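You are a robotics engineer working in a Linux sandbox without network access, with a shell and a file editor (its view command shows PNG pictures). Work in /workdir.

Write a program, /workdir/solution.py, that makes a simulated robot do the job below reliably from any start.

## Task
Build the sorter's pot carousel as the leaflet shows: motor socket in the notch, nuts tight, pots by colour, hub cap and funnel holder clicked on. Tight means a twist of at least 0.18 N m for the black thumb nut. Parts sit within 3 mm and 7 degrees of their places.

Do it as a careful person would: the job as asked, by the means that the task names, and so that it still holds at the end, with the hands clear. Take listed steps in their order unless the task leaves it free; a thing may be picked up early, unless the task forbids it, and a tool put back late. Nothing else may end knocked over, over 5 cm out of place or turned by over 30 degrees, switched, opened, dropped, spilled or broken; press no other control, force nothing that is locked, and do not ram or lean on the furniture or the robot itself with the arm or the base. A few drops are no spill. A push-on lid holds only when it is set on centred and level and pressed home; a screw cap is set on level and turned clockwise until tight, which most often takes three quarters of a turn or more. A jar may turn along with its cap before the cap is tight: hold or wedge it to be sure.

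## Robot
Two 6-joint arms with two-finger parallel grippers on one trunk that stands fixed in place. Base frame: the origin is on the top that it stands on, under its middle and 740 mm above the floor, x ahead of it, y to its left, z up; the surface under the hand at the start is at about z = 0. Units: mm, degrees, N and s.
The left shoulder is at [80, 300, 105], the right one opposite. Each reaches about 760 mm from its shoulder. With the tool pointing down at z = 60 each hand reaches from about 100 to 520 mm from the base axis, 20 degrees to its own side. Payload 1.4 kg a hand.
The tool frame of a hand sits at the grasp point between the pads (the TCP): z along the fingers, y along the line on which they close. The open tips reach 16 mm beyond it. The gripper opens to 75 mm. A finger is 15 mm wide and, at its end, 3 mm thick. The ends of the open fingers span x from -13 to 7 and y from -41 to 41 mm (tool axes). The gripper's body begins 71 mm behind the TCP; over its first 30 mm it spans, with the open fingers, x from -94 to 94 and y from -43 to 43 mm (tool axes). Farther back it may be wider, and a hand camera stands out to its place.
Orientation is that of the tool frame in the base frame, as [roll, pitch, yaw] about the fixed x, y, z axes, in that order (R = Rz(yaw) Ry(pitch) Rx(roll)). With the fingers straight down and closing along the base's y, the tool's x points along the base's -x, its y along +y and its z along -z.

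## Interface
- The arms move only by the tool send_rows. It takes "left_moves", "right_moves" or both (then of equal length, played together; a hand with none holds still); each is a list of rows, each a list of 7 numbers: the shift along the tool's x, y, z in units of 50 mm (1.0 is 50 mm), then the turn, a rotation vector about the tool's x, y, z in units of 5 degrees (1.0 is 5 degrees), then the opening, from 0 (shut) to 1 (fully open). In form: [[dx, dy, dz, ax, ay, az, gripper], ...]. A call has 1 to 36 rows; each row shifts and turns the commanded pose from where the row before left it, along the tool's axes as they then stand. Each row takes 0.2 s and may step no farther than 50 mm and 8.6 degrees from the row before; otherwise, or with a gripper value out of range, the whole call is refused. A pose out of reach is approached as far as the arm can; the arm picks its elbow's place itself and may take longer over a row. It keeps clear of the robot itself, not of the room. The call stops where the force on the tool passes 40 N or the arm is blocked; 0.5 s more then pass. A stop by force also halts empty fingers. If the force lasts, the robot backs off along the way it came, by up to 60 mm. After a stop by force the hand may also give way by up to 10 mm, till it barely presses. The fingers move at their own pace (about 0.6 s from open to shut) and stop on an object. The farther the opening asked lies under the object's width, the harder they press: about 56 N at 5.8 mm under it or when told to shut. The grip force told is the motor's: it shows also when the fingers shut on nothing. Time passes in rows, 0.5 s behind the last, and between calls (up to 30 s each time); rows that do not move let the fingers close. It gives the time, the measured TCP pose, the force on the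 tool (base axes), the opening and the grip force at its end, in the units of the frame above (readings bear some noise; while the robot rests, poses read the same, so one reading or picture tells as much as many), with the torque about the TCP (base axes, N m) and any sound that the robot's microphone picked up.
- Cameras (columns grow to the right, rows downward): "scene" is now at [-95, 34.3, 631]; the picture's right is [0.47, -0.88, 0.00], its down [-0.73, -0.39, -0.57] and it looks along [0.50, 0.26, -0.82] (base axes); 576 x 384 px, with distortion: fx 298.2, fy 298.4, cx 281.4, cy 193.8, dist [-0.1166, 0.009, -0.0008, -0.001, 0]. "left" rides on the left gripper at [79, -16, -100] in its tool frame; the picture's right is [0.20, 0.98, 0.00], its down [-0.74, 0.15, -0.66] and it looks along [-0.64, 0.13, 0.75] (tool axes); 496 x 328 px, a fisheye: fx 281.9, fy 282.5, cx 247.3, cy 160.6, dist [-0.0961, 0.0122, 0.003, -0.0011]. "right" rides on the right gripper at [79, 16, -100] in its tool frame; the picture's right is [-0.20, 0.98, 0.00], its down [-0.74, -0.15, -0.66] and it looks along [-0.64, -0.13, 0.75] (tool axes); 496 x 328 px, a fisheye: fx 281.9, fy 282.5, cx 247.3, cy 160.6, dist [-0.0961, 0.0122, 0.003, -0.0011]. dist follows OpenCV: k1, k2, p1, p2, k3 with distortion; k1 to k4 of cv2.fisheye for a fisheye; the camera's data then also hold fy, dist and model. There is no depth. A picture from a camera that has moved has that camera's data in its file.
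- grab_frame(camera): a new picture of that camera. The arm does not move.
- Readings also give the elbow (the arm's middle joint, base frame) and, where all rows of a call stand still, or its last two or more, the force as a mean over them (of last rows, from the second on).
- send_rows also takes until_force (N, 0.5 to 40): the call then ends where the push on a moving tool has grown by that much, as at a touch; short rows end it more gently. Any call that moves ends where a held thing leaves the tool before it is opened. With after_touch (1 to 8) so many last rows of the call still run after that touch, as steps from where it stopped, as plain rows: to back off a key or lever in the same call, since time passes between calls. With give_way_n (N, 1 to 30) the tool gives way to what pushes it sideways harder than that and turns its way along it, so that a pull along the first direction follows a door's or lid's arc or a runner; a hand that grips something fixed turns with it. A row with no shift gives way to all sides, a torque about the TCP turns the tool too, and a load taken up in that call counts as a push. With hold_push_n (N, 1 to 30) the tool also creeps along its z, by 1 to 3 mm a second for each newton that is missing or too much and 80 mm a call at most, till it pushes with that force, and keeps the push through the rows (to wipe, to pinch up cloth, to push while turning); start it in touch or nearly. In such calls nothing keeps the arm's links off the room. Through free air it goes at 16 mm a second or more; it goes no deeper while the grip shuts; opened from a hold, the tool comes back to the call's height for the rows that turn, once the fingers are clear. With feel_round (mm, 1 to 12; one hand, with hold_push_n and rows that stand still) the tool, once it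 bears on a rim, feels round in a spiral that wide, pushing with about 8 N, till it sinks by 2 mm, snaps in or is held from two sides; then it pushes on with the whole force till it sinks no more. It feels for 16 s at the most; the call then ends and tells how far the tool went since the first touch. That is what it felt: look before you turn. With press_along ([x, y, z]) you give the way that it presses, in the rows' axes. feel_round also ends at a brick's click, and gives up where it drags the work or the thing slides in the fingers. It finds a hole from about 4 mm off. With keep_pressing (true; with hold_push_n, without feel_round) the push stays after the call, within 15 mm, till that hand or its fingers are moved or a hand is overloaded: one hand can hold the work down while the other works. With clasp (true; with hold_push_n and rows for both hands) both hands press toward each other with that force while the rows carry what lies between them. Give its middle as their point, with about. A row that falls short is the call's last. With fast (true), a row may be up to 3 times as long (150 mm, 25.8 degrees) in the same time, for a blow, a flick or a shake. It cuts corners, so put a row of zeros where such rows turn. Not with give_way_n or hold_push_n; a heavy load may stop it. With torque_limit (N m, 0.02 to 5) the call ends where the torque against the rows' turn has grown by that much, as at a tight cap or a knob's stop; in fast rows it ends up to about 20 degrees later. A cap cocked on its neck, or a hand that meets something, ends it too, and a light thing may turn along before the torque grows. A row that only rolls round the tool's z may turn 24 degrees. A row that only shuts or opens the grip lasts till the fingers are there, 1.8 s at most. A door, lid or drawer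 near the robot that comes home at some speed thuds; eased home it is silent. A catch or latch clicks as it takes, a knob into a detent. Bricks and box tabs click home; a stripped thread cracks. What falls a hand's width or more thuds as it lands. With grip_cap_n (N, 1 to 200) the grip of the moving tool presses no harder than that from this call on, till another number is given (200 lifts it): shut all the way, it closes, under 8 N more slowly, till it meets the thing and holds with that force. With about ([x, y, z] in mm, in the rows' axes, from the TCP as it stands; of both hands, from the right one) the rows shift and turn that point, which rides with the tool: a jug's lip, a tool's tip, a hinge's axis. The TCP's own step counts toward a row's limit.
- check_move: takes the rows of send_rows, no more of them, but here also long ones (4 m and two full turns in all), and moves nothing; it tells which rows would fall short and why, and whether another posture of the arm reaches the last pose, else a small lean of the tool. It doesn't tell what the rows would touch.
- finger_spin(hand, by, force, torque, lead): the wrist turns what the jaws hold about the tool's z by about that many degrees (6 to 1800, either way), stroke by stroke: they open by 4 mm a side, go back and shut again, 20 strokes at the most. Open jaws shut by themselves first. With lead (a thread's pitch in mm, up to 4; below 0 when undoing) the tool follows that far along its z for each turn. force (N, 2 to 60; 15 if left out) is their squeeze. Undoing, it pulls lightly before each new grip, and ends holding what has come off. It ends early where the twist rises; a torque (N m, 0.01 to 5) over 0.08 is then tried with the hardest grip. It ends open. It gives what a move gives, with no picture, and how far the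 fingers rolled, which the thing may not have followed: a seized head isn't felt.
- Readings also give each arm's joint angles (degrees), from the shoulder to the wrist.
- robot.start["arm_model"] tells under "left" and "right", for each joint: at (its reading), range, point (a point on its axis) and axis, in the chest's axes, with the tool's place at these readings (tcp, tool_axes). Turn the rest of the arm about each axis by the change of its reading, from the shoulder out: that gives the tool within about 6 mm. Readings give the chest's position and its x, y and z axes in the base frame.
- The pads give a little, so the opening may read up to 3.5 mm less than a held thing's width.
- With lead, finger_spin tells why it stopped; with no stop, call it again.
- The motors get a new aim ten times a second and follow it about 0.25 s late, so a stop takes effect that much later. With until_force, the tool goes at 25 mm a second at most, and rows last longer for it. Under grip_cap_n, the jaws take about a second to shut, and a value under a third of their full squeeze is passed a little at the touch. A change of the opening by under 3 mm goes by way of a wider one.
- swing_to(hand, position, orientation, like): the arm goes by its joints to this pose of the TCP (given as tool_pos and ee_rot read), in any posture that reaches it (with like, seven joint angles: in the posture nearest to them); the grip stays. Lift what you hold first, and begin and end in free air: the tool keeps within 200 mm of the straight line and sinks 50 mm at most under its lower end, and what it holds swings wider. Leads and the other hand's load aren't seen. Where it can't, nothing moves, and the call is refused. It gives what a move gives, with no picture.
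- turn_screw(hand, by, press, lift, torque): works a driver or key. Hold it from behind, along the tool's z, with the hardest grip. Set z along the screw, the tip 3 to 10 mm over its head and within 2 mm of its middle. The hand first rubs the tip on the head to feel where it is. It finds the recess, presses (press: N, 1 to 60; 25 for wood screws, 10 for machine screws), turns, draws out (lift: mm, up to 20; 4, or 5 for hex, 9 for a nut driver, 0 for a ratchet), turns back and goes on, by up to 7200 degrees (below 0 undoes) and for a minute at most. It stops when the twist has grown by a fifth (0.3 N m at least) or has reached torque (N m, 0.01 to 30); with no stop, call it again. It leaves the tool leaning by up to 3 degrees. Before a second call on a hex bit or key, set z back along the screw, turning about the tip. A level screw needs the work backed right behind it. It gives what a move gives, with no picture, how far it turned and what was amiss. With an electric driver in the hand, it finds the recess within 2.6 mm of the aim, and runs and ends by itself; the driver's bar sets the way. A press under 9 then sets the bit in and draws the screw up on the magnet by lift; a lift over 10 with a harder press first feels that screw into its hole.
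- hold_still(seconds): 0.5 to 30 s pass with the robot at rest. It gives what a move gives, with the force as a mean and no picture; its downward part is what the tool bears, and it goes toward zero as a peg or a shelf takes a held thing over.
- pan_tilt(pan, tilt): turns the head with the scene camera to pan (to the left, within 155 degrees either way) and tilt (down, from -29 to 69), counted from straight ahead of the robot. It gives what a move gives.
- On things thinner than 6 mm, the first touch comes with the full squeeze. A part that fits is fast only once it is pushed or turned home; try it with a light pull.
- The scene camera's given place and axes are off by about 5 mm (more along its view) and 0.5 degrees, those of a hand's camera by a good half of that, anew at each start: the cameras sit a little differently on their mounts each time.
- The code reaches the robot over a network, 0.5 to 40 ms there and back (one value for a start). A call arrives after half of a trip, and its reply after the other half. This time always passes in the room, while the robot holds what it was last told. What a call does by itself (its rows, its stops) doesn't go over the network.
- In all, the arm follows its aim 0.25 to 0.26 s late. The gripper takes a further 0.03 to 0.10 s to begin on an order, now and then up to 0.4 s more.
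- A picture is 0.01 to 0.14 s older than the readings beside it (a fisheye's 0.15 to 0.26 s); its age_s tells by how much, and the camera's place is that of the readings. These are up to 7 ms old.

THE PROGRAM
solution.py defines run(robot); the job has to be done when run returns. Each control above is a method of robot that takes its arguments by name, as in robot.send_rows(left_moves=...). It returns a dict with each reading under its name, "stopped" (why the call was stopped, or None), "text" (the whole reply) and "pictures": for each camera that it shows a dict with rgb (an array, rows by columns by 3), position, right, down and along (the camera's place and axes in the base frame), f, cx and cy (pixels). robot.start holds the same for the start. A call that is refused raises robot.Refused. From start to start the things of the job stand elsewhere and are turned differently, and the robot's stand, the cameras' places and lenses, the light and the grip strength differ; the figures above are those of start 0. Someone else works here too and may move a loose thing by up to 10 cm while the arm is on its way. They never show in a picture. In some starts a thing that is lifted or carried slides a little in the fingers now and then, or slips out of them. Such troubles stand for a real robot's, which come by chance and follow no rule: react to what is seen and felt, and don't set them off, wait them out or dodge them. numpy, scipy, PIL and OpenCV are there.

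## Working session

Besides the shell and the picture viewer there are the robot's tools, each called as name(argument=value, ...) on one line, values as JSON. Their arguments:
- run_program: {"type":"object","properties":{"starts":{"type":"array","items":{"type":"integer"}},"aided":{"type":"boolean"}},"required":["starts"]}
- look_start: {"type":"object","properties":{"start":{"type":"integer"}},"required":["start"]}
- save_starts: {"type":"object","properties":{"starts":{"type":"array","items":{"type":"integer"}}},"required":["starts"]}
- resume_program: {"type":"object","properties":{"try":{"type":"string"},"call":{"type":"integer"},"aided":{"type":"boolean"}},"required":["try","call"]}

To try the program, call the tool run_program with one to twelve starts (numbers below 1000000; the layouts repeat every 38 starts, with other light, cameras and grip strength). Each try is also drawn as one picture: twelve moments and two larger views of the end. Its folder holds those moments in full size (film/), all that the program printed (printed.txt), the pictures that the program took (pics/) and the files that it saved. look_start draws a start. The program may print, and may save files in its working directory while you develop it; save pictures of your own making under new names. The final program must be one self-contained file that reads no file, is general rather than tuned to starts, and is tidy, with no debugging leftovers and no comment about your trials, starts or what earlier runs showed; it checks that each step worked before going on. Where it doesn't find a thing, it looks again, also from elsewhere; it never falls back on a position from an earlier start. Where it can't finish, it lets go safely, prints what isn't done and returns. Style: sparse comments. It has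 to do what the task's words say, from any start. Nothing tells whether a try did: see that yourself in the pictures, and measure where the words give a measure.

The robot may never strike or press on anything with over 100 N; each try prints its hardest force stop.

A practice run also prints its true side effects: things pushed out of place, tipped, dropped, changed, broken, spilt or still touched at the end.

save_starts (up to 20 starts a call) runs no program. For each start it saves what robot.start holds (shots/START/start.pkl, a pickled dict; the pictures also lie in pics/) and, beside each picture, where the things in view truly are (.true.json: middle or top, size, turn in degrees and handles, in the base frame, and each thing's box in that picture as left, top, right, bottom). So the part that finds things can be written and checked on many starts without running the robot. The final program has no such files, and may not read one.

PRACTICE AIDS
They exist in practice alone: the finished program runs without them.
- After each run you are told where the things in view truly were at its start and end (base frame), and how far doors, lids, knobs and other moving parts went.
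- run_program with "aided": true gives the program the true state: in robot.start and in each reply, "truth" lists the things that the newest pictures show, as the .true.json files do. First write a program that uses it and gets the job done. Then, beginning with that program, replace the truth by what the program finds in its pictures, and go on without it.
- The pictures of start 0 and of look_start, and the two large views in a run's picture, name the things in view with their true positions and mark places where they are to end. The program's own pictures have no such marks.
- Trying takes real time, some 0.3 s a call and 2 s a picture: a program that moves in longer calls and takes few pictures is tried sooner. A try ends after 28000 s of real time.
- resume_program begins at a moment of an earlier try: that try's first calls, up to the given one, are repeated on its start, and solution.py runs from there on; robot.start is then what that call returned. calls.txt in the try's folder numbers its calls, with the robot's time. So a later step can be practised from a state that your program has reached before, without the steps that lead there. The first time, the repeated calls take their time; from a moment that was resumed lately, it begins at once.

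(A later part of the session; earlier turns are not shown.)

run_program(starts=[38,39,40,43], aided=true)

```text
start 38: the program ran to its end; ended at 10 s after 10 calls; force stops 0; side effects: club tee is still touched; picture: runs/018_start38/film.png
truly, at the start (base frame, mm): carousel base middle [245.0, 356.0, 94.0], turned 94.0 degrees; stepper motor middle [241.0, 148.0, 53.0], turned -57.0 degrees; motor plate middle [342.0, 102.0, 15.0], turned -90.0 degrees; turntable middle [388.0, 675.0, 15.0], turned -90.0 degrees; red sorting pot middle [251.0, 582.0, 22.0], turned -65.0 degrees; yellow sorting pot middle [402.0, 547.0, 22.0], turned 9.0 degrees; green sorting pot middle [248.0, 731.0, 22.0], turned -90.0 degrees; blue sorting pot middle [121.0, 500.0, 18.0], turned -23.0 degrees; feed funnel middle [438.0, -21.0, 31.0], turned -90.0 degrees; black thumb nut middle [100.0, 163.0, 7.0], turned 168.0 degrees; black thumb nut middle [258.0, -47.0, 11.0], turned 119.0 degrees; hub cap middle [468.0, 442.0, 8.0], turned 155.0 degrees; funnel holder middle [435.0, 97.0, 14.0], turned -90.0 degrees; teal club t-shirt middle [345.0, -241.0, 37.0], its own corners (two of the hem, then the upper outer ends) [[412.0, -248.0, 6.0], [336.0, -265.0, 6.0], [315.0, -144.0, 5.0], [392.0, -316.0, 7.0]], the middle of its top edge [238.0, -192.0, 6.0], 18% lying open; shirt basket middle [340.0, -232.0, 40.0], turned 180.0 degrees; carousel leaflet middle [612.0, 340.0, 133.0], turned -88.0 degrees
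truly, at the end (base frame, mm): carousel base middle [245.0, 356.0, 94.0], turned 94.0 degrees; stepper motor middle [241.0, 148.0, 53.0], turned -57.0 degrees; motor plate middle [342.0, 102.0, 15.0], turned -90.0 degrees; turntable middle [388.0, 675.0, 15.0], turned -90.0 degrees; red sorting pot middle [251.0, 582.0, 22.0], turned -65.0 degrees; yellow sorting pot middle [402.0, 547.0, 22.0], turned 9.0 degrees; green sorting pot middle [248.0, 731.0, 22.0], turned -90.0 degrees; blue sorting pot middle [121.0, 500.0, 18.0], turned -23.0 degrees; feed funnel middle [438.0, -21.0, 31.0], turned -90.0 degrees; black thumb nut middle [100.0, 163.0, 7.0], turned 168.0 degrees; black thumb nut middle [258.0, -47.0, 11.0], turned 119.0 degrees; hub cap middle [468.0, 442.0, 8.0], turned 155.0 degrees; funnel holder middle [435.0, 97.0, 14.0], turned -90.0 degrees; teal club t-shirt middle [351.0, -245.0, 38.0], its own corners (two of the hem, then the upper outer ends) [[416.0, -255.0, 6.0], [336.0, -264.0, 6.0], [315.0, -144.0, 5.0], [392.0, -318.0, 7.0]], the middle of its top edge [237.0, -193.0, 6.0], 18% lying open; shirt basket middle [340.0, -232.0, 40.0], turned 180.0 degrees; carousel leaflet middle [612.0, 340.0, 133.0], turned -88.0 degrees
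   TEXT 1 send_rows right hand out of reach, approached as far as the arm can: row 6 (row 6: joint 4 at its end (1 is at the shoulder); short by 5.0 mm and 0.0 degrees)
up first top 139.0 tcp [395.8, -296.1, 144.7] [346.0, -243.0, 40.0] 13
up shut-open top 139.0 tcp [395.7, -295.9, 144.7] [348.0, -244.0, 40.0] 37
up roll top 141.0 tcp [395.9, -296.4, 145.1] [351.0, -245.0, 39.0] 63
up jerk top 140.0 tcp [395.5, -297.0, 144.5] [350.0, -245.0, 39.0] 82
up tilt top 136.0 tcp [398.3, -295.9, 144.6] [351.0, -245.0, 38.0] 94

start 39: the program ran to its end; ended at 15 s after 11 calls; force stops 0; side effects: club tee is still touched; picture: runs/018_start39/film.png
truly, at the start (base frame, mm): carousel base middle [345.0, 348.0, 94.0], turned 79.0 degrees; stepper motor middle [160.0, 125.0, 49.0], turned 114.0 degrees; motor plate middle [342.0, 102.0, 15.0], turned -90.0 degrees; turntable middle [388.0, 675.0, 15.0], turned -90.0 degrees; red sorting pot middle [98.0, 489.0, 18.0], turned -164.0 degrees; yellow sorting pot middle [358.0, 533.0, 22.0], turned -90.0 degrees; green sorting pot middle [122.0, 650.0, 18.0], turned -41.0 degrees; blue sorting pot middle [280.0, 529.0, 22.0], turned -32.0 degrees; feed funnel middle [438.0, -21.0, 31.0], turned -90.0 degrees; black thumb nut middle [187.0, 19.0, 7.0], turned -146.0 degrees; black thumb nut middle [311.0, -43.0, 11.0], turned 42.0 degrees; hub cap middle [475.0, 450.0, 8.0], turned -128.0 degrees; funnel holder middle [435.0, 96.0, 14.0], turned -90.0 degrees; teal club t-shirt middle [345.0, -242.0, 37.0], its own corners (two of the hem, then the upper outer ends) [[412.0, -249.0, 6.0], [336.0, -265.0, 6.0], [315.0, -144.0, 5.0], [392.0, -316.0, 7.0]], the middle of its top edge [238.0,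 -192.0, 6.0], 18% lying open; shirt basket middle [340.0, -232.0, 40.0], turned 180.0 degrees; carousel leaflet middle [606.0, 318.0, 133.0], turned -90.0 degrees
truly, at the end (base frame, mm): carousel base middle [345.0, 348.0, 94.0], turned 79.0 degrees; stepper motor middle [160.0, 125.0, 49.0], turned 114.0 degrees; motor plate middle [342.0, 102.0, 15.0], turned -90.0 degrees; turntable middle [388.0, 675.0, 15.0], turned -90.0 degrees; red sorting pot middle [98.0, 489.0, 18.0], turned -164.0 degrees; yellow sorting pot middle [358.0, 533.0, 22.0], turned -90.0 degrees; green sorting pot middle [122.0, 650.0, 18.0], turned -41.0 degrees; blue sorting pot middle [280.0, 529.0, 22.0], turned -32.0 degrees; feed funnel middle [438.0, -21.0, 31.0], turned -90.0 degrees; black thumb nut middle [187.0, 19.0, 7.0], turned -146.0 degrees; black thumb nut middle [311.0, -43.0, 11.0], turned 42.0 degrees; hub cap middle [475.0, 450.0, 8.0], turned -128.0 degrees; funnel holder middle [435.0, 96.0, 14.0], turned -90.0 degrees; teal club t-shirt middle [352.0, -244.0, 40.0], its own corners (two of the hem, then the upper outer ends) [[420.0, -260.0, 6.0], [337.0, -264.0, 6.0], [315.0, -144.0, 5.0], [392.0, -319.0, 7.0]], the middle of its top edge [237.0, -194.0, 6.0], 19% lying open; shirt basket middle [340.0, -232.0, 40.0], turned 180.0 degrees; carousel leaflet middle [606.0, 318.0, 133.0], turned -90.0 degrees
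   TEXT 2 send_rows right hand out of reach, approached as far as the arm can: row 3 (row 3: joint 4 at its end (1 is at the shoulder); short by 5.0 mm and 0.0 degrees)
close first top 143.0 tcp [398.0, -296.0, 146.8] [348.0, -249.0, 43.0] 57
close shut-open top 144.0 tcp [396.9, -296.5, 146.7] [347.0, -243.0, 40.0] 76
close roll top 143.0 tcp [398.7, -298.1, 146.2] [352.0, -245.0, 39.0] 99
close jerk top 143.0 tcp [399.5, -298.9, 146.3] [351.0, -244.0, 39.0] 120
close tilt top 146.0 tcp [398.1, -296.9, 144.9] [352.0, -244.0, 40.0] 134

start 40: the program ran to its end; ended at 11 s after 10 calls; force stops 0; side effects: club tee is still touched; picture: runs/018_start40/film.png
truly, at the start (base frame, mm): carousel base middle [342.0, 385.0, 94.0], turned 178.0 degrees; stepper motor middle [134.0, 111.0, 49.0], turned -132.0 degrees; motor plate middle [342.0, 102.0, 15.0], turned -90.0 degrees; turntable middle [388.0, 675.0, 15.0], turned -90.0 degrees; red sorting pot middle [234.0, 621.0, 22.0], turned 69.0 degrees; yellow sorting pot middle [385.0, 519.0, 22.0], turned -49.0 degrees; green sorting pot middle [58.0, 570.0, 18.0], turned -149.0 degrees; blue sorting pot middle [134.0, 489.0, 18.0], turned -68.0 degrees; feed funnel middle [545.0, 10.0, 23.0], turned -118.0 degrees; black thumb nut middle [266.0, 88.0, 11.0], turned 23.0 degrees; black thumb nut middle [236.0, -48.0, 11.0], turned -80.0 degrees; hub cap middle [471.0, 504.0, 12.0], turned 0.0 degrees; funnel holder middle [435.0, 59.0, 14.0], turned 82.0 degrees; teal club t-shirt middle [345.0, -241.0, 37.0], its own corners (two of the hem, then the upper outer ends) [[412.0, -249.0, 6.0], [336.0, -265.0, 6.0], [315.0, -144.0, 5.0], [392.0, -316.0, 7.0]], the middle of its top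 edge [238.0, -192.0, 6.0], 18% lying open; shirt basket middle [340.0, -232.0, 40.0], turned 180.0 degrees; grey pot tray middle [350.0, 633.0, 5.0], turned -90.0 degrees
truly, at the end (base frame, mm): carousel base middle [342.0, 385.0, 94.0], turned 178.0 degrees; stepper motor middle [134.0, 111.0, 49.0], turned -132.0 degrees; motor plate middle [342.0, 102.0, 15.0], turned -90.0 degrees; turntable middle [388.0, 675.0, 15.0], turned -90.0 degrees; red sorting pot middle [234.0, 621.0, 22.0], turned 69.0 degrees; yellow sorting pot middle [385.0, 519.0, 22.0], turned -49.0 degrees; green sorting pot middle [58.0, 570.0, 18.0], turned -149.0 degrees; blue sorting pot middle [134.0, 489.0, 18.0], turned -68.0 degrees; feed funnel middle [545.0, 10.0, 23.0], turned -118.0 degrees; black thumb nut middle [266.0, 88.0, 11.0], turned 23.0 degrees; black thumb nut middle [236.0, -48.0, 11.0], turned -80.0 degrees; hub cap middle [471.0, 504.0, 12.0], turned 0.0 degrees; funnel holder middle [435.0, 59.0, 14.0], turned 82.0 degrees; teal club t-shirt middle [377.0, -248.0, 44.0], its own corners (two of the hem, then the upper outer ends) [[425.0, -270.0, 6.0], [353.0, -245.0, 5.0], [338.0, -144.0, 5.0], [393.0, -321.0, 7.0]], the middle of its top edge [245.0, -181.0, 17.0], 19% lying open; shirt basket middle [340.0, -232.0, 40.0], turned 180.0 degrees; grey pot tray middle [350.0, 633.0, 5.0], turned -90.0 degrees
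out first top 167.0 tcp [424.5, -296.7, 175.1] [362.0, -246.0, 48.0] 29
out shut-open top 169.0 tcp [424.4, -296.7, 175.0] [367.0, -249.0, 45.0] 53
out roll top 174.0 tcp [423.9, -296.4, 179.8] [376.0, -249.0, 45.0] 77
out jerk top 174.0 tcp [423.9, -296.1, 179.5] [376.0, -248.0, 44.0] 101
out tilt top 174.0 tcp [424.4, -297.2, 176.7] [377.0, -248.0, 44.0] 115

start 43: the program ran to its end; ended at 4 s after 4 calls; force stops 0; side effects: none; picture: runs/018_start43/film.png
truly, at the start (base frame, mm): carousel base middle [284.0, 332.0, 94.0], turned -160.0 degrees; stepper motor middle [149.0, 124.0, 49.0], turned -7.0 degrees; motor plate middle [342.0, 102.0, 15.0], turned -90.0 degrees; turntable middle [388.0, 675.0, 15.0], turned -90.0 degrees; red sorting pot middle [186.0, 662.0, 18.0], turned -18.0 degrees; yellow sorting pot middle [380.0, 546.0, 22.0], turned -81.0 degrees; green sorting pot middle [76.0, 706.0, 18.0], turned 144.0 degrees; blue sorting pot middle [103.0, 467.0, 18.0], turned 36.0 degrees; feed funnel middle [398.0, -56.0, 27.0], turned -79.0 degrees; black thumb nut middle [226.0, 43.0, 11.0], turned -151.0 degrees; black thumb nut middle [325.0, -26.0, 11.0], turned -48.0 degrees; hub cap middle [467.0, 445.0, 8.0], turned 126.0 degrees; funnel holder middle [433.0, 39.0, 14.0], turned 149.0 degrees; teal club t-shirt middle [343.0, -243.0, 37.0], its own corners (two of the hem, then the upper outer ends) [[412.0, -247.0, 6.0], [336.0, -265.0, 5.0], [315.0, -144.0, 5.0], [392.0, -315.0, 7.0]], the middle of its top edge [238.0, -191.0, 6.0], 18% lying open; shirt basket middle [340.0, -232.0, 40.0], turned 180.0 degrees; carousel leaflet middle [615.0, 301.0, 133.0], turned -89.0 degrees
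truly, at the end (base frame, mm): carousel base middle [284.0, 332.0, 94.0], turned -160.0 degrees; stepper motor middle [149.0, 124.0, 49.0], turned -7.0 degrees; motor plate middle [342.0, 102.0, 15.0], turned -90.0 degrees; turntable middle [388.0, 675.0, 15.0], turned -90.0 degrees; red sorting pot middle [186.0, 662.0, 18.0], turned -18.0 degrees; yellow sorting pot middle [380.0, 546.0, 22.0], turned -81.0 degrees; green sorting pot middle [76.0, 706.0, 18.0], turned 144.0 degrees; blue sorting pot middle [103.0, 467.0, 18.0], turned 36.0 degrees; feed funnel middle [398.0, -56.0, 27.0], turned -79.0 degrees; black thumb nut middle [226.0, 43.0, 11.0], turned -151.0 degrees; black thumb nut middle [325.0, -26.0, 11.0], turned -48.0 degrees; hub cap middle [467.0, 445.0, 8.0], turned 126.0 degrees; funnel holder middle [433.0, 39.0, 14.0], turned 149.0 degrees; teal club t-shirt middle [348.0, -257.0, 37.0], its own corners (two of the hem, then the upper outer ends) [[415.0, -254.0, 6.0], [336.0, -265.0, 6.0], [317.0, -143.0, 5.0], [392.0, -318.0, 7.0]], the middle of its top edge [236.0, -197.0, 6.0], 18% lying open; shirt basket middle [340.0, -232.0, 40.0], turned 180.0 degrees; carousel leaflet middle [615.0, 301.0, 133.0], turned -89.0 degrees
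   TEXT 1 send_rows right hand out of reach, approached as far as the arm can: row 7 (row 7: joint 4 at its end (1 is at the shoulder); short by 5.0 mm and 0.0 degrees)
side first top 141.0 tcp [394.9, -334.4, 148.0] [347.0, -252.0, 43.0] 17
side shut-open top 107.0 tcp [395.2, -334.7, 147.9] [348.0, -257.0, 37.0] 45
```

```bash
cd /workdir && wc -l prog/*.py dev/*.py tools/*.py && cat mk go
```

```text
   161 prog/10_geom.py
   225 prog/20_shapes.py
   219 prog/30_view.py
   201 prog/40_world.py
   293 prog/50_plan.py
   103 prog/60_arm.py
   278 prog/70_job.py
    30 dev/e1.py
    10 dev/e2.py
    25 dev/e3.py
     9 dev/e4.py
    57 dev/hooks.py
    12 dev/s1.py
    21 dev/s2.py
    57 dev/util.py
    25 tools/chk.py
    60 tools/common.py
    60 tools/dfit.py
    39 tools/dims.py
     5 tools/ed.py
    29 tools/ffit.py
     9 tools/fing.py
    41 tools/kfit.py
     3 tools/lib.py
    43 tools/models.py
    16 tools/mont.py
    10 tools/o1.py
    12 tools/o2.py
    20 tools/o3.py
     8 tools/o4.py
    13 tools/o5.py
    12 tools/o6.py
    23 tools/o7.py
     8 tools/o8.py
     5 tools/o9.py
    20 tools/pnp.py
    26 tools/replay.py
    40 tools/sfm.py
    23 tools/sfm2.py
    18 tools/sfm3.py
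    14 tools/showlog.py
     4 tools/surv.py
    29 tools/t_ekf.py
    17 tools/t_k.py
    14 tools/t_lash.py
    22 tools/t_plan.py
    17 tools/t_why.py
    14 tools/tab.py
    17 tools/ws.py
  2417 total
#!/bin/bash
# ./mk  -> final ; ./mk NAME -> with dev hooks and dev/NAME.py
cd /workdir
if [ -z "$1" ]; then cat prog/*.py > solution.py; else (cat prog/*.py dev/util.py; for n in "$@"; do echo; cat dev/$n.py; done) > solution.py; fi
python3 -c "import ast;ast.parse(open('solution.py').read())" && wc -l solution.py
#!/bin/bash
# ./go RUN CALL [NAME] : dev build that resumes
cd /workdir; ./mk hooks ${3:-e4}; echo "RUN, CALL = $1, $2" >> solution.py
```

```bash
cd /workdir && cat prog/10_geom.py prog/20_shapes.py
```

```text
"""Builds the pot carousel: finds the parts by their shapes, then sets each one in place under the hand's camera."""
import cv2
import numpy as np
from scipy.spatial.transform import Rotation

# ---------------------------------------------------------------- geometry and kinematics (mm, degrees)

SIDE = {'left': 1.0, 'right': -1.0}
LOW = np.array([-148., -88, 2, -88, 2, -118])
HIGH = np.array([173., 118, 175, 88, 178, 118])
norm = np.linalg.norm


def shift(x=0.0, y=0.0, z=0.0):
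    p = np.stack(np.broadcast_arrays(x, y, z), -1)
    T = np.tile(np.eye(4), p.shape[:-1] + (1, 1))
    T[..., :3, 3] = p
    return T


def spin(axis, angle):
    a, i, j = np.radians(angle), (axis + 1) % 3, (axis + 2) % 3
    T = np.tile(np.eye(4), np.shape(a) + (1, 1))
    T[..., i, i] = T[..., j, j] = np.cos(a)
    T[..., j, i], T[..., i, j] = np.sin(a), -np.sin(a)
    return T


def rx(angle):
    return spin(0, angle)


def ry(angle):
    return spin(1, angle)


def rz(angle):
    return spin(2, angle)


def frame(R, p=(0, 0, 0)):
    T = np.eye(4)
    T[:3, :3], T[:3, 3] = R, p
    return T


def inv(T):
    return np.linalg.inv(T)


def apply(T, P):
    return P @ np.swapaxes(T[..., :3, :3], -1, -2) + (T[..., None, :3, 3] if T.ndim > 2 else T[:3, 3])


def unit(v):
    return v / (norm(v, axis=-1, keepdims=True) + 1e-12)


def wrap(a, period=360.0):
    return (a + period / 2) % period - period / 2


def ramp(v, lo, hi):
    return np.clip((v - lo) / (hi - lo), 0, 1)


def twist(v):
    """The pose of a shift and a rotation vector."""
    return frame(Rotation.from_rotvec(v[3:], degrees=True).as_matrix(), v[:3])


def untwist(T):
    return np.r_[T[:3, 3], Rotation.from_matrix(T[:3, :3]).as_rotvec(degrees=True)]


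def adjoint(T):
    A = np.kron(np.eye(2), T[:3, :3])
    A[:3, 3:] = np.radians(np.cross(T[:3, 3], T[:3, :3].T).T)
    return A


def heading(T):
    return np.degrees(np.arctan2(T[..., 1, 0] - T[..., 0, 1], T[..., 0, 0] + T[..., 1, 1]))


def tilt(T):
    return np.degrees(np.arccos(np.clip(T[..., 2, 2], -1, 1)))


LINKS = [shift(60, 0, 64.1), shift(20, 0, 41), shift(0, 0, 264), shift(-60, 0, 245), shift(0, 0, 74.1), shift()]
TCP = shift(44, 0, 166.3)
AXES = [2, 1, 1, 1, 0, 2]


def chain(hand, q):
    """Frames of the six links and of the tool."""
    s = SIDE[hand]
    angles = (q - (0, 0, 0, 0, 90, 0)) * (-s, 1, 1, 1, -s, -s)
    frames = [shift(0, 300 * s, 0)]
    for j in range(6):
        frames.append(frames[-1] @ LINKS[j] @ spin(AXES[j], angles[..., j]))
    return frames[1:] + [frames[-1] @ TCP]


def fk(hand, q):
    return chain(hand, q)[-1]


def joint_axes(hand, q):
    """Points on the joints' axes, and their directions."""
    s, frames = SIDE[hand], chain(hand, q)[:6]
    directions = np.array([T[:3, k] for T, k in zip(frames, AXES)]) * np.c_[[-s, 1, 1, 1, -s, -s]]
    return np.array([T[:3, 3] for T in frames]), directions


def jacobian(hand, q, point):
    """Shift of a point that rides with the tool, and the tool's turn, for a degree of each joint."""
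    at, direction = joint_axes(hand, q)
    return np.c_[np.radians(np.cross(direction, point - at)), direction].T


def ik(hand, T):
    """Joint angles for tool poses; NaN where the arm is too short."""
    s = SIDE[hand]
    w = (T @ inv(TCP))[..., :3, 3] - (60, 300 * s, 105.1)
    azimuth = np.degrees(np.arctan2(w[..., 1], w[..., 0]))
    M = rz(-azimuth) @ T
    pitch = np.arctan2(M[..., 0, 2], M[..., 2, 2])
    u, v = np.hypot(w[..., 0], w[..., 1]) - 20 - 74.1 * np.sin(pitch), w[..., 2] - 74.1 * np.cos(pitch)
    fore = np.hypot(60, 245)
    c = (u * u + v * v - 264 ** 2 - fore ** 2) / (2 * 264 * fore)
    bend = np.arccos(np.where(np.abs(c) < 0.985, c, np.nan))
    q2 = np.degrees(np.arctan2(u, v) - np.arctan2(fore * np.sin(bend), 264 + fore * c))
    q3 = np.degrees(bend + np.arctan2(60, 245))
    return np.stack([-s * azimuth, q2, q3, wrap(np.degrees(pitch) - q2 - q3),
                     90 + s * np.degrees(np.arcsin(np.clip(M[..., 1, 2], -1, 1))),
                     -s * np.degrees(np.arctan2(M[..., 1, 0], M[..., 1, 1]))], -1)


def slack(q):
    """Degrees left to the nearest joint limit."""
    return np.nan_to_num(np.minimum(q - LOW, HIGH - q).min(-1), nan=-90.0)


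def gravity(hand, q, load):
    """The weight's torque on each joint in N m, with a load in kg at the TCP."""
    frames, (at, direction) = chain(hand, q), joint_axes(hand, q)
    masses = [(1, 1.47, (0, 0, 132)), (2, 0.98, (-54, 0, 121)), (3, 0.47, (0, 0, 55)), (4, 0.4, (0, 0, 0)),
              (5, 0.73, (12, 0, 70)), (6, load, (0, 0, 0))]
    torque = np.zeros(6)
    for link, mass, centre in masses:
        lever = apply(frames[link], np.array(centre)) - at
        torque[:link + 1] += (direction * np.cross(lever, (0, 0, -9.81e-3 * mass))).sum(1)[:link + 1]
    return torque


def camera_mount(hand):
    s = SIDE[hand]
    along = unit(np.array([-0.6438, 0.1297 * s, 0.7541]))
    down = unit(np.cross(along, (0.1996 * s, 0.9799, 0.0019 * s)))
    return frame(np.c_[np.cross(down, along), down, along], (78.7, -15.6 * s, -100.1))


# ---------------------------------------------------------------- shapes: skins to see, solids to keep clear of

PAINTS = ['none', 'teal', 'orange', 'red', 'yellow', 'green', 'blue', 'brass', 'black', 'dark', 'plain']


def ring(r, z, x=0.0, y=0.0, n=32):
    a, r = np.arange(n) * 2 * np.pi / n, r * (1 + 3.3 / n ** 2)
    return np.c_[x + r * np.cos(a), y + r * np.sin(a), np.full(n, float(z))]


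def square(hx, hy, z, x=0.0, y=0.0, n=4):
    a = (np.arange(n) + (0.5 if n == 4 else 0)) * 2 * np.pi / n
    m = np.maximum(np.abs(np.cos(a)), np.abs(np.sin(a)))
    return np.c_[x + hx * np.cos(a) / m, y + hy * np.sin(a) / m, np.full(n, float(z))]


def rounded(hx, hy, r, z, n=3):
    a = np.radians(np.linspace(0, 90, n))
    corner = np.c_[hx - r + r * np.cos(a), hy - r + r * np.sin(a), np.full(n, float(z))]
    return np.vstack([corner, corner[::-1] * (-1, 1, 1), corner * (-1, -1, 1), corner[::-1] * (1, -1, 1)])


def skin(loops, paint):
    """Quads between loops that run from the bottom's middle, up the outside, to the top's middle."""
    L = np.array(loops, float)
    M = np.roll(L, -1, 1)
    quads = np.stack([L[:-1], M[:-1], M[1:], L[1:]], 2)
    paint = [paint] * len(quads) if isinstance(paint, str) else paint
    return quads, np.repeat([[PAINTS.index(p)] for p in paint], L.shape[1], 1)


def lathe(profile, paint, x=0.0, y=0.0, n=32):
    return skin([ring(r, z, x, y, n) for r, z in profile], paint)


def tube(inner, outer, z0, z1, paint, x=0.0, y=0.0, n=32):
    return lathe([(inner, z0), (outer, z0), (outer, z1), (inner, z1), (inner, z0)], paint, x, y, n)


def rod(r, z0, z1, paint, x=0.0, y=0.0, n=24):
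    return lathe([(0, z0), (r, z0), (r, z1), (0, z1)], paint, x, y, n)


def block(x0, x1, y0, y1, z0, z1, paint):
    x, y, hx, hy = (x0 + x1) / 2, (y0 + y1) / 2, (x1 - x0) / 2, (y1 - y0) / 2
    return skin([square(k * hx, k * hy, z, x, y) for k, z in ((0, z0), (1, z0), (1, z1), (0, z1))], paint)


def box(x0, x1, y0, y1, z0, z1, corner=0.0):
    return [(x0 + x1) / 2, (y0 + y1) / 2, (z0 + z1) / 2, (x1 - x0) / 2, (y1 - y0) / 2, (z1 - z0) / 2, corner]


def drum(r, z0, z1, x=0.0, y=0.0):
    return box(x - r, x + r, y - r, y + r, z0, z1, r)


class Shape:
    def __init__(self, skins):
        faces, paints, ends, sides, n = [], [], [], [], 0
        for quads, paint in skins:
            k = n + np.arange(paint.size).reshape(paint.shape)
            n += paint.size
            faces.append(quads.reshape(-1, 4, 3))
            paints.append(paint.ravel())
            ends += [quads[:, :, :2].reshape(-1, 2, 3), quads[:, :, 1:3].reshape(-1, 2, 3)]
            sides += [np.c_[k.ravel(), np.roll(k, 1, 0).ravel()], np.c_[k.ravel(), np.roll(k, -1, 1).ravel()]]
        self.faces, self.paint = np.vstack(faces), np.concatenate(paints)
        self.ends, self.sides = np.vstack(ends), np.vstack(sides)
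        self.normal = unit(np.cross(self.faces[:, 2] - self.faces[:, 0], self.faces[:, 3] - self.faces[:, 1]))
        self.level = (self.faces.mean(1) * self.normal).sum(1)
        a, b = self.sides.T
        self.sharp = ((self.normal[a] * self.normal[b]).sum(1) < 0.8) | (self.paint[a] != self.paint[b])
        self.points = np.unique(self.faces.reshape(-1, 3).round(2), axis=0)
        self.middle = (self.points.min(0) + self.points.max(0)) / 2
        self.radius = norm(self.points - self.middle, axis=1).max()

    def facing(self, eye):
        return self.normal @ eye > self.level

    def cast(self, eye, rays):
        """Distance and face of the first hit along unit rays from the eye."""
        dist, face = np.full(len(rays), np.inf), np.zeros(len(rays), int)
        c = self.middle - eye
        near = np.flatnonzero(c @ c - np.maximum(rays @ c, 0) ** 2 < self.radius ** 2 if norm(c) > self.radius
                              else np.ones(len(rays)))
        if len(near):
            front = np.flatnonzero(self.facing(eye))
            V, d = self.faces[front] - eye, rays[near].astype(np.float32)
            W = np.cross(V, np.roll(V, -1, 1)).astype(np.float32)
            i, j = np.nonzero((d @ W[:, 0].T <= 0) & (d @ W[:, 1].T <= 0) & (d @ W[:, 2].T <= 0) & (d @ W[:, 3].T <= 0))
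            N = self.normal[front[j]]
            t = (self.level[front[j]] - N @ eye) / np.minimum((rays[near[i]] * N).sum(1), -1e-9)
            order = np.argsort(-t)
            dist[near[i[order]]], face[near[i[order]]] = t[order], front[j[order]]
        return dist, face


def finger_shape(side):
    rows = [(-72, 3, -85, 3, 27, 27), (-38.1, 6.75, -54.5, 2.75, 18, 16), (-11.15, 6.65, -29.7, 0.98, 6.95, 6),
            (3.67, 6.73, -16.2, 0.11, 4.3, 3), (15.9, 5.95, -4.74, 0.09, 2.79, 1.5)]
    L = np.array([[(f, i, z), (f, o, z), (b, ob, z), (b, i, z)] for z, f, b, i, o, ob in rows])
    L = np.array([[L[0].mean(0)] * 4, *L, [L[-1].mean(0)] * 4]) * (1, side, 1)
    return Shape([skin(L[:, ::side], 'dark')])


FINGERS = {side: finger_shape(side) for side in (-1, 1)}
PALM = Shape([block(-90, 4, -66, 66, -105, -61, 'dark')])


class Grip:
    """The fingers close across the part's y turned by an azimuth, so far ahead of a point and so deep past it."""

    def __init__(self, point, width, depth, azimuths=range(0, 360, 15), leans=range(-24, 49, 6), ahead=0, cost=0.0):
        self.point, self.width, self.depth, self.ahead = np.array(point, float), width, depth, ahead
        self.azimuths, self.leans, self.cost = list(azimuths), list(leans), cost + (ahead / 25) ** 2

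    def pose(self, azimuth, lean):
        return shift(*self.point) @ rz(azimuth) @ shift(self.ahead) @ ry(180.0 - lean) @ shift(-0.5, 0, self.depth - 16)


class Kind:
    """What a part looks like and how it is held; turns is the number of yaws that look alike, 0 if round."""

    def __init__(self, skins, solids, paint=None, grips=(), turns=1, mass=0.02, rough=False):
        self.shape, self.solids, self.paint = Shape(skins), np.array(solids, float), paint
        self.grips, self.turns, self.mass, self.rough = grips, turns, mass, rough


def base_kind():
    skins = [block(-85, 135, -70, 70, 5, 20.8, 'plain'), block(-32, 32, -63, -49, 20.8, 21, 'plain'),
             block(-25.4, 25.4, 22, 25.4, 20.8, 34.2, 'teal'), block(95.6, 128.4, -19.5, 19.5, 20.8, 25, 'teal'),
             block(103.1, 120.9, -8.9, 8.9, 25, 171, 'plain'), block(106.1, 117.9, -5.9, 5.9, 171, 186.3, 'plain')]
    solids = [box(-85, 135, -70, 70, 0, 21), box(-26, 26, -26, 26, 21, 35), box(95, 129, -20, 20, 21, 25),
              box(103, 121, -9, 9, 21, 171), box(106, 118, -6, 6, 171, 187)]
    for s in (-1, 1):
        skins += [block(*sorted((22 * s, 25.4 * s)), -25.4, 22, 20.8, 34.2, 'teal'),
                  block(*sorted((10.2 * s, 22 * s)), -25.4, -22, 20.8, 34.2, 'teal'),
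                  lathe([(0, 20.8), (6, 20.8), (6, 61), (2.8, 61), (2.8, 73.4), (0, 73.4)], 'plain', 50 * s, n=16)]
        solids += [drum(6, 21, 61, 50 * s), drum(3, 61, 74, 50 * s)]
    return Kind(skins, solids, 'teal')


def motor_kind():
    body = [rounded(21, 21, 3.2, z, 2) * (k, k, 1) for k, z in ((0, 0), (1, 0), (1, 9.1), (1, 30.6), (1, 40), (0, 40))]
    skins = [skin(body, ['plain', 'plain', 'dark', 'plain', 'plain']), rod(10.25, 40.1, 65.9, 'brass'),
             block(-6.9, 6.9, -6.9, 6.9, 65.9, 85.9, 'brass'), rod(3.5, 85.9, 97, 'plain', n=16),
             block(-7.8, 7.8, -27.9, -21, 0, 8.7, 'plain'), block(-14.2, 14.2, -21.2, -21, 11.9, 27.9, 'plain')]
    solids = [box(-21, 21, -21, 21, 0, 40), box(-8, 8, -28, -21, 0, 9), drum(10, 40, 86), drum(3.5, 86, 97)]
    return Kind(skins, solids, 'brass', [Grip((0, 0, 56), 20.5, 9)], mass=0.3)


def plate_kind():
    skins = [skin([ring(r, 0, x, n=24), square(half, 20.9, 0, x, n=24), square(half, 20.9, 6, x, n=24),
                   ring(r, 6, x, n=24), ring(r, 0, x, n=24)], 'teal')
             for x, half, r in ((0, 38, 11.9), (-50, 12, 3.7), (50, 12, 3.7))]
    grips = [Grip((0, 0, 3), 42, depth, (0, 180), ahead=x, cost=cost)
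             for depth, cost in ((5.5, 0), (1.8, 0.5), (0.2, 2)) for x in (0, -14, 14, -28, 28)]
    return Kind(skins, [box(-62, 62, -21, 21, 0, 6)], 'teal', grips, 2, 0.035)


def turntable_kind():
    hole = [square(7.1, 7.1, z, n=64) for z in (0, 22)]
    outside = [ring(r, z, n=64) for r, z in ((88.1, 0), (88.1, 4), (17, 4), (17, 22))]
    seats = [(59, 0), (0, 59), (-59, 0), (0, -59)]
    skins = [skin([hole[0], *outside, hole[1], hole[0]], 'plain')] + [tube(21.6, 24.3, 4, 11.2, 'plain', *p) for p in seats]
    solids = [drum(88, 0, 4), drum(17, 4, 22)] + [drum(24.5, 4, 11, *p) for p in seats]
    return Kind(skins, solids, None, [Grip((0, 0, 15), 34, 7)], 4, 0.12)


def holder_kind():
    socket = skin([square(k, k, z) for k, z in ((6.2, 0), (11, 0), (11, 20), (6.2, 20), (6.2, 0))], 'teal')
    skins = [tube(21.8, 26.8, 0, 6.4, 'teal', -53), block(-29, -11, -8, 8, 0, 6.4, 'teal'), socket]
    solids = [drum(27, 0, 6.5, -53), box(-29, -11, -8, 8, 0, 6.5), box(-11, 11, -11, 11, 0, 20)]
    grips = [Grip((0, 0, 11.5), 22, 7, (0, 180)), Grip((0, 0, 14.5), 22, 5, (90, 270)),
             Grip((-53, 0, 3.2), 53.6, -0.5, [a + b for a in (0, 180) for b in range(-45, 46, 15)], cost=7)]
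    return Kind(skins, solids, 'teal', grips)


def funnel_kind():
    profile = [(6, 0), (8, 0), (8, 6), (21, 26), (21, 32), (24, 32), (24, 46), (22, 46), (19, 26), (6, 6), (6, 0)]
    solids = [drum(9, 0, 8), drum(16, 8, 18), drum(21, 18, 32), drum(24, 32, 46)]
    grips = [Grip((0, 0, 39), 48, 7, leans=[*range(-108, -24, 12), *range(-24, 48, 6), *range(48, 120, 12)]),
             Grip((0, 0, 38), 48, 3, leans=[*range(-156, -119, 12), *range(120, 157, 12)])]
    return Kind([lathe(profile, 'orange')], solids, 'orange', grips, 0)


def pot_kind(colour):
    return Kind([lathe([(0, 0), (19.8, 0), (22.4, 36), (20.2, 36), (0, 16)], colour)], [drum(20.5, 0, 12), drum(22, 12, 36)],
                colour, [Grip((0, 0, 29), 43, 9)], 0)


def nut_kind():
    profile = [(3.6, 0), (9.3, 0), (9.3, 4), (12.6, 4), (12.6, 14), (3.6, 14), (3.6, 0)]
    return Kind([lathe(profile, 'black', n=24)], [drum(9.5, 0, 4), drum(13, 4, 14)], 'black',
                [Grip((0, 0, 9.5), 25.5, 4.5)], 0)


def cap_kind():
    profile = [(0, 0), (8.2, 0), (8.2, 3.3), (11.8, 3.3), (11.8, 16), (0, 16)]
    return Kind([lathe(profile, 'orange')], [drum(8.5, 0, 4), drum(12, 4, 16)], 'orange', [Grip((0, 0, 10), 24, 5.5)], 0)


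def tray_kind(turns, skins=(), solids=()):
    loops = [rounded(140 - k, 145 - k, 12 - k, z) for k, z in ((0, 0), (0, 10), (2.5, 10), (2.5, 4))]
    walls = [box(-140, 140, *sorted((141 * s, 145 * s)), 0, 10) for s in (-1, 1)]
    walls += [box(*sorted((136 * s, 140 * s)), -145, 145, 0, 10) for s in (-1, 1)]
    return Kind([skin([loops[0] * (0, 0, 1), *loops, loops[-1] * (0, 0, 1)], 'plain'), *skins],
                [box(-140, 140, -145, 145, 0, 4), *walls, *solids], turns=turns, rough=True)


COLOURS = {'blue': 270, 'green': 180, 'yellow': 90, 'red': 0}
KINDS = {
    'base': base_kind(), 'motor': motor_kind(), 'plate': plate_kind(), 'turntable': turntable_kind(),
    'holder': holder_kind(), 'funnel': funnel_kind(), 'first nut': nut_kind(), 'second nut': nut_kind(),
    'cap': cap_kind(),
    **{f'{colour} pot': pot_kind(colour) for colour in COLOURS},
    'grey tray': tray_kind(2),
    'white tray': tray_kind(1, [tube(21, 24, 4, 40, 'plain', 88, -88)],
                            [drum(25, 4, 40, 88, -88), box(-38, 22, -4, 4, 4, 12), box(-38, 22, 66, 74, 4, 12)]),
    'basket': Kind([skin([rounded(170 * k, 130 * k, 25 * k, z) for k, z in ((0, 0), (0.93, 0), (1, 80), (0, 80))], 'plain')],
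                   [box(-170, 170, -130, 130, 0, 80, 20), box(-140, 140, -100, 100, 80, 125, 40)], turns=2, rough=True),
    'leaflet': Kind([block(0, 2, -210, 210, 0, 297, 'plain')], [box(0, 40, -210, 210, 0, 297)], rough=True),
}
```

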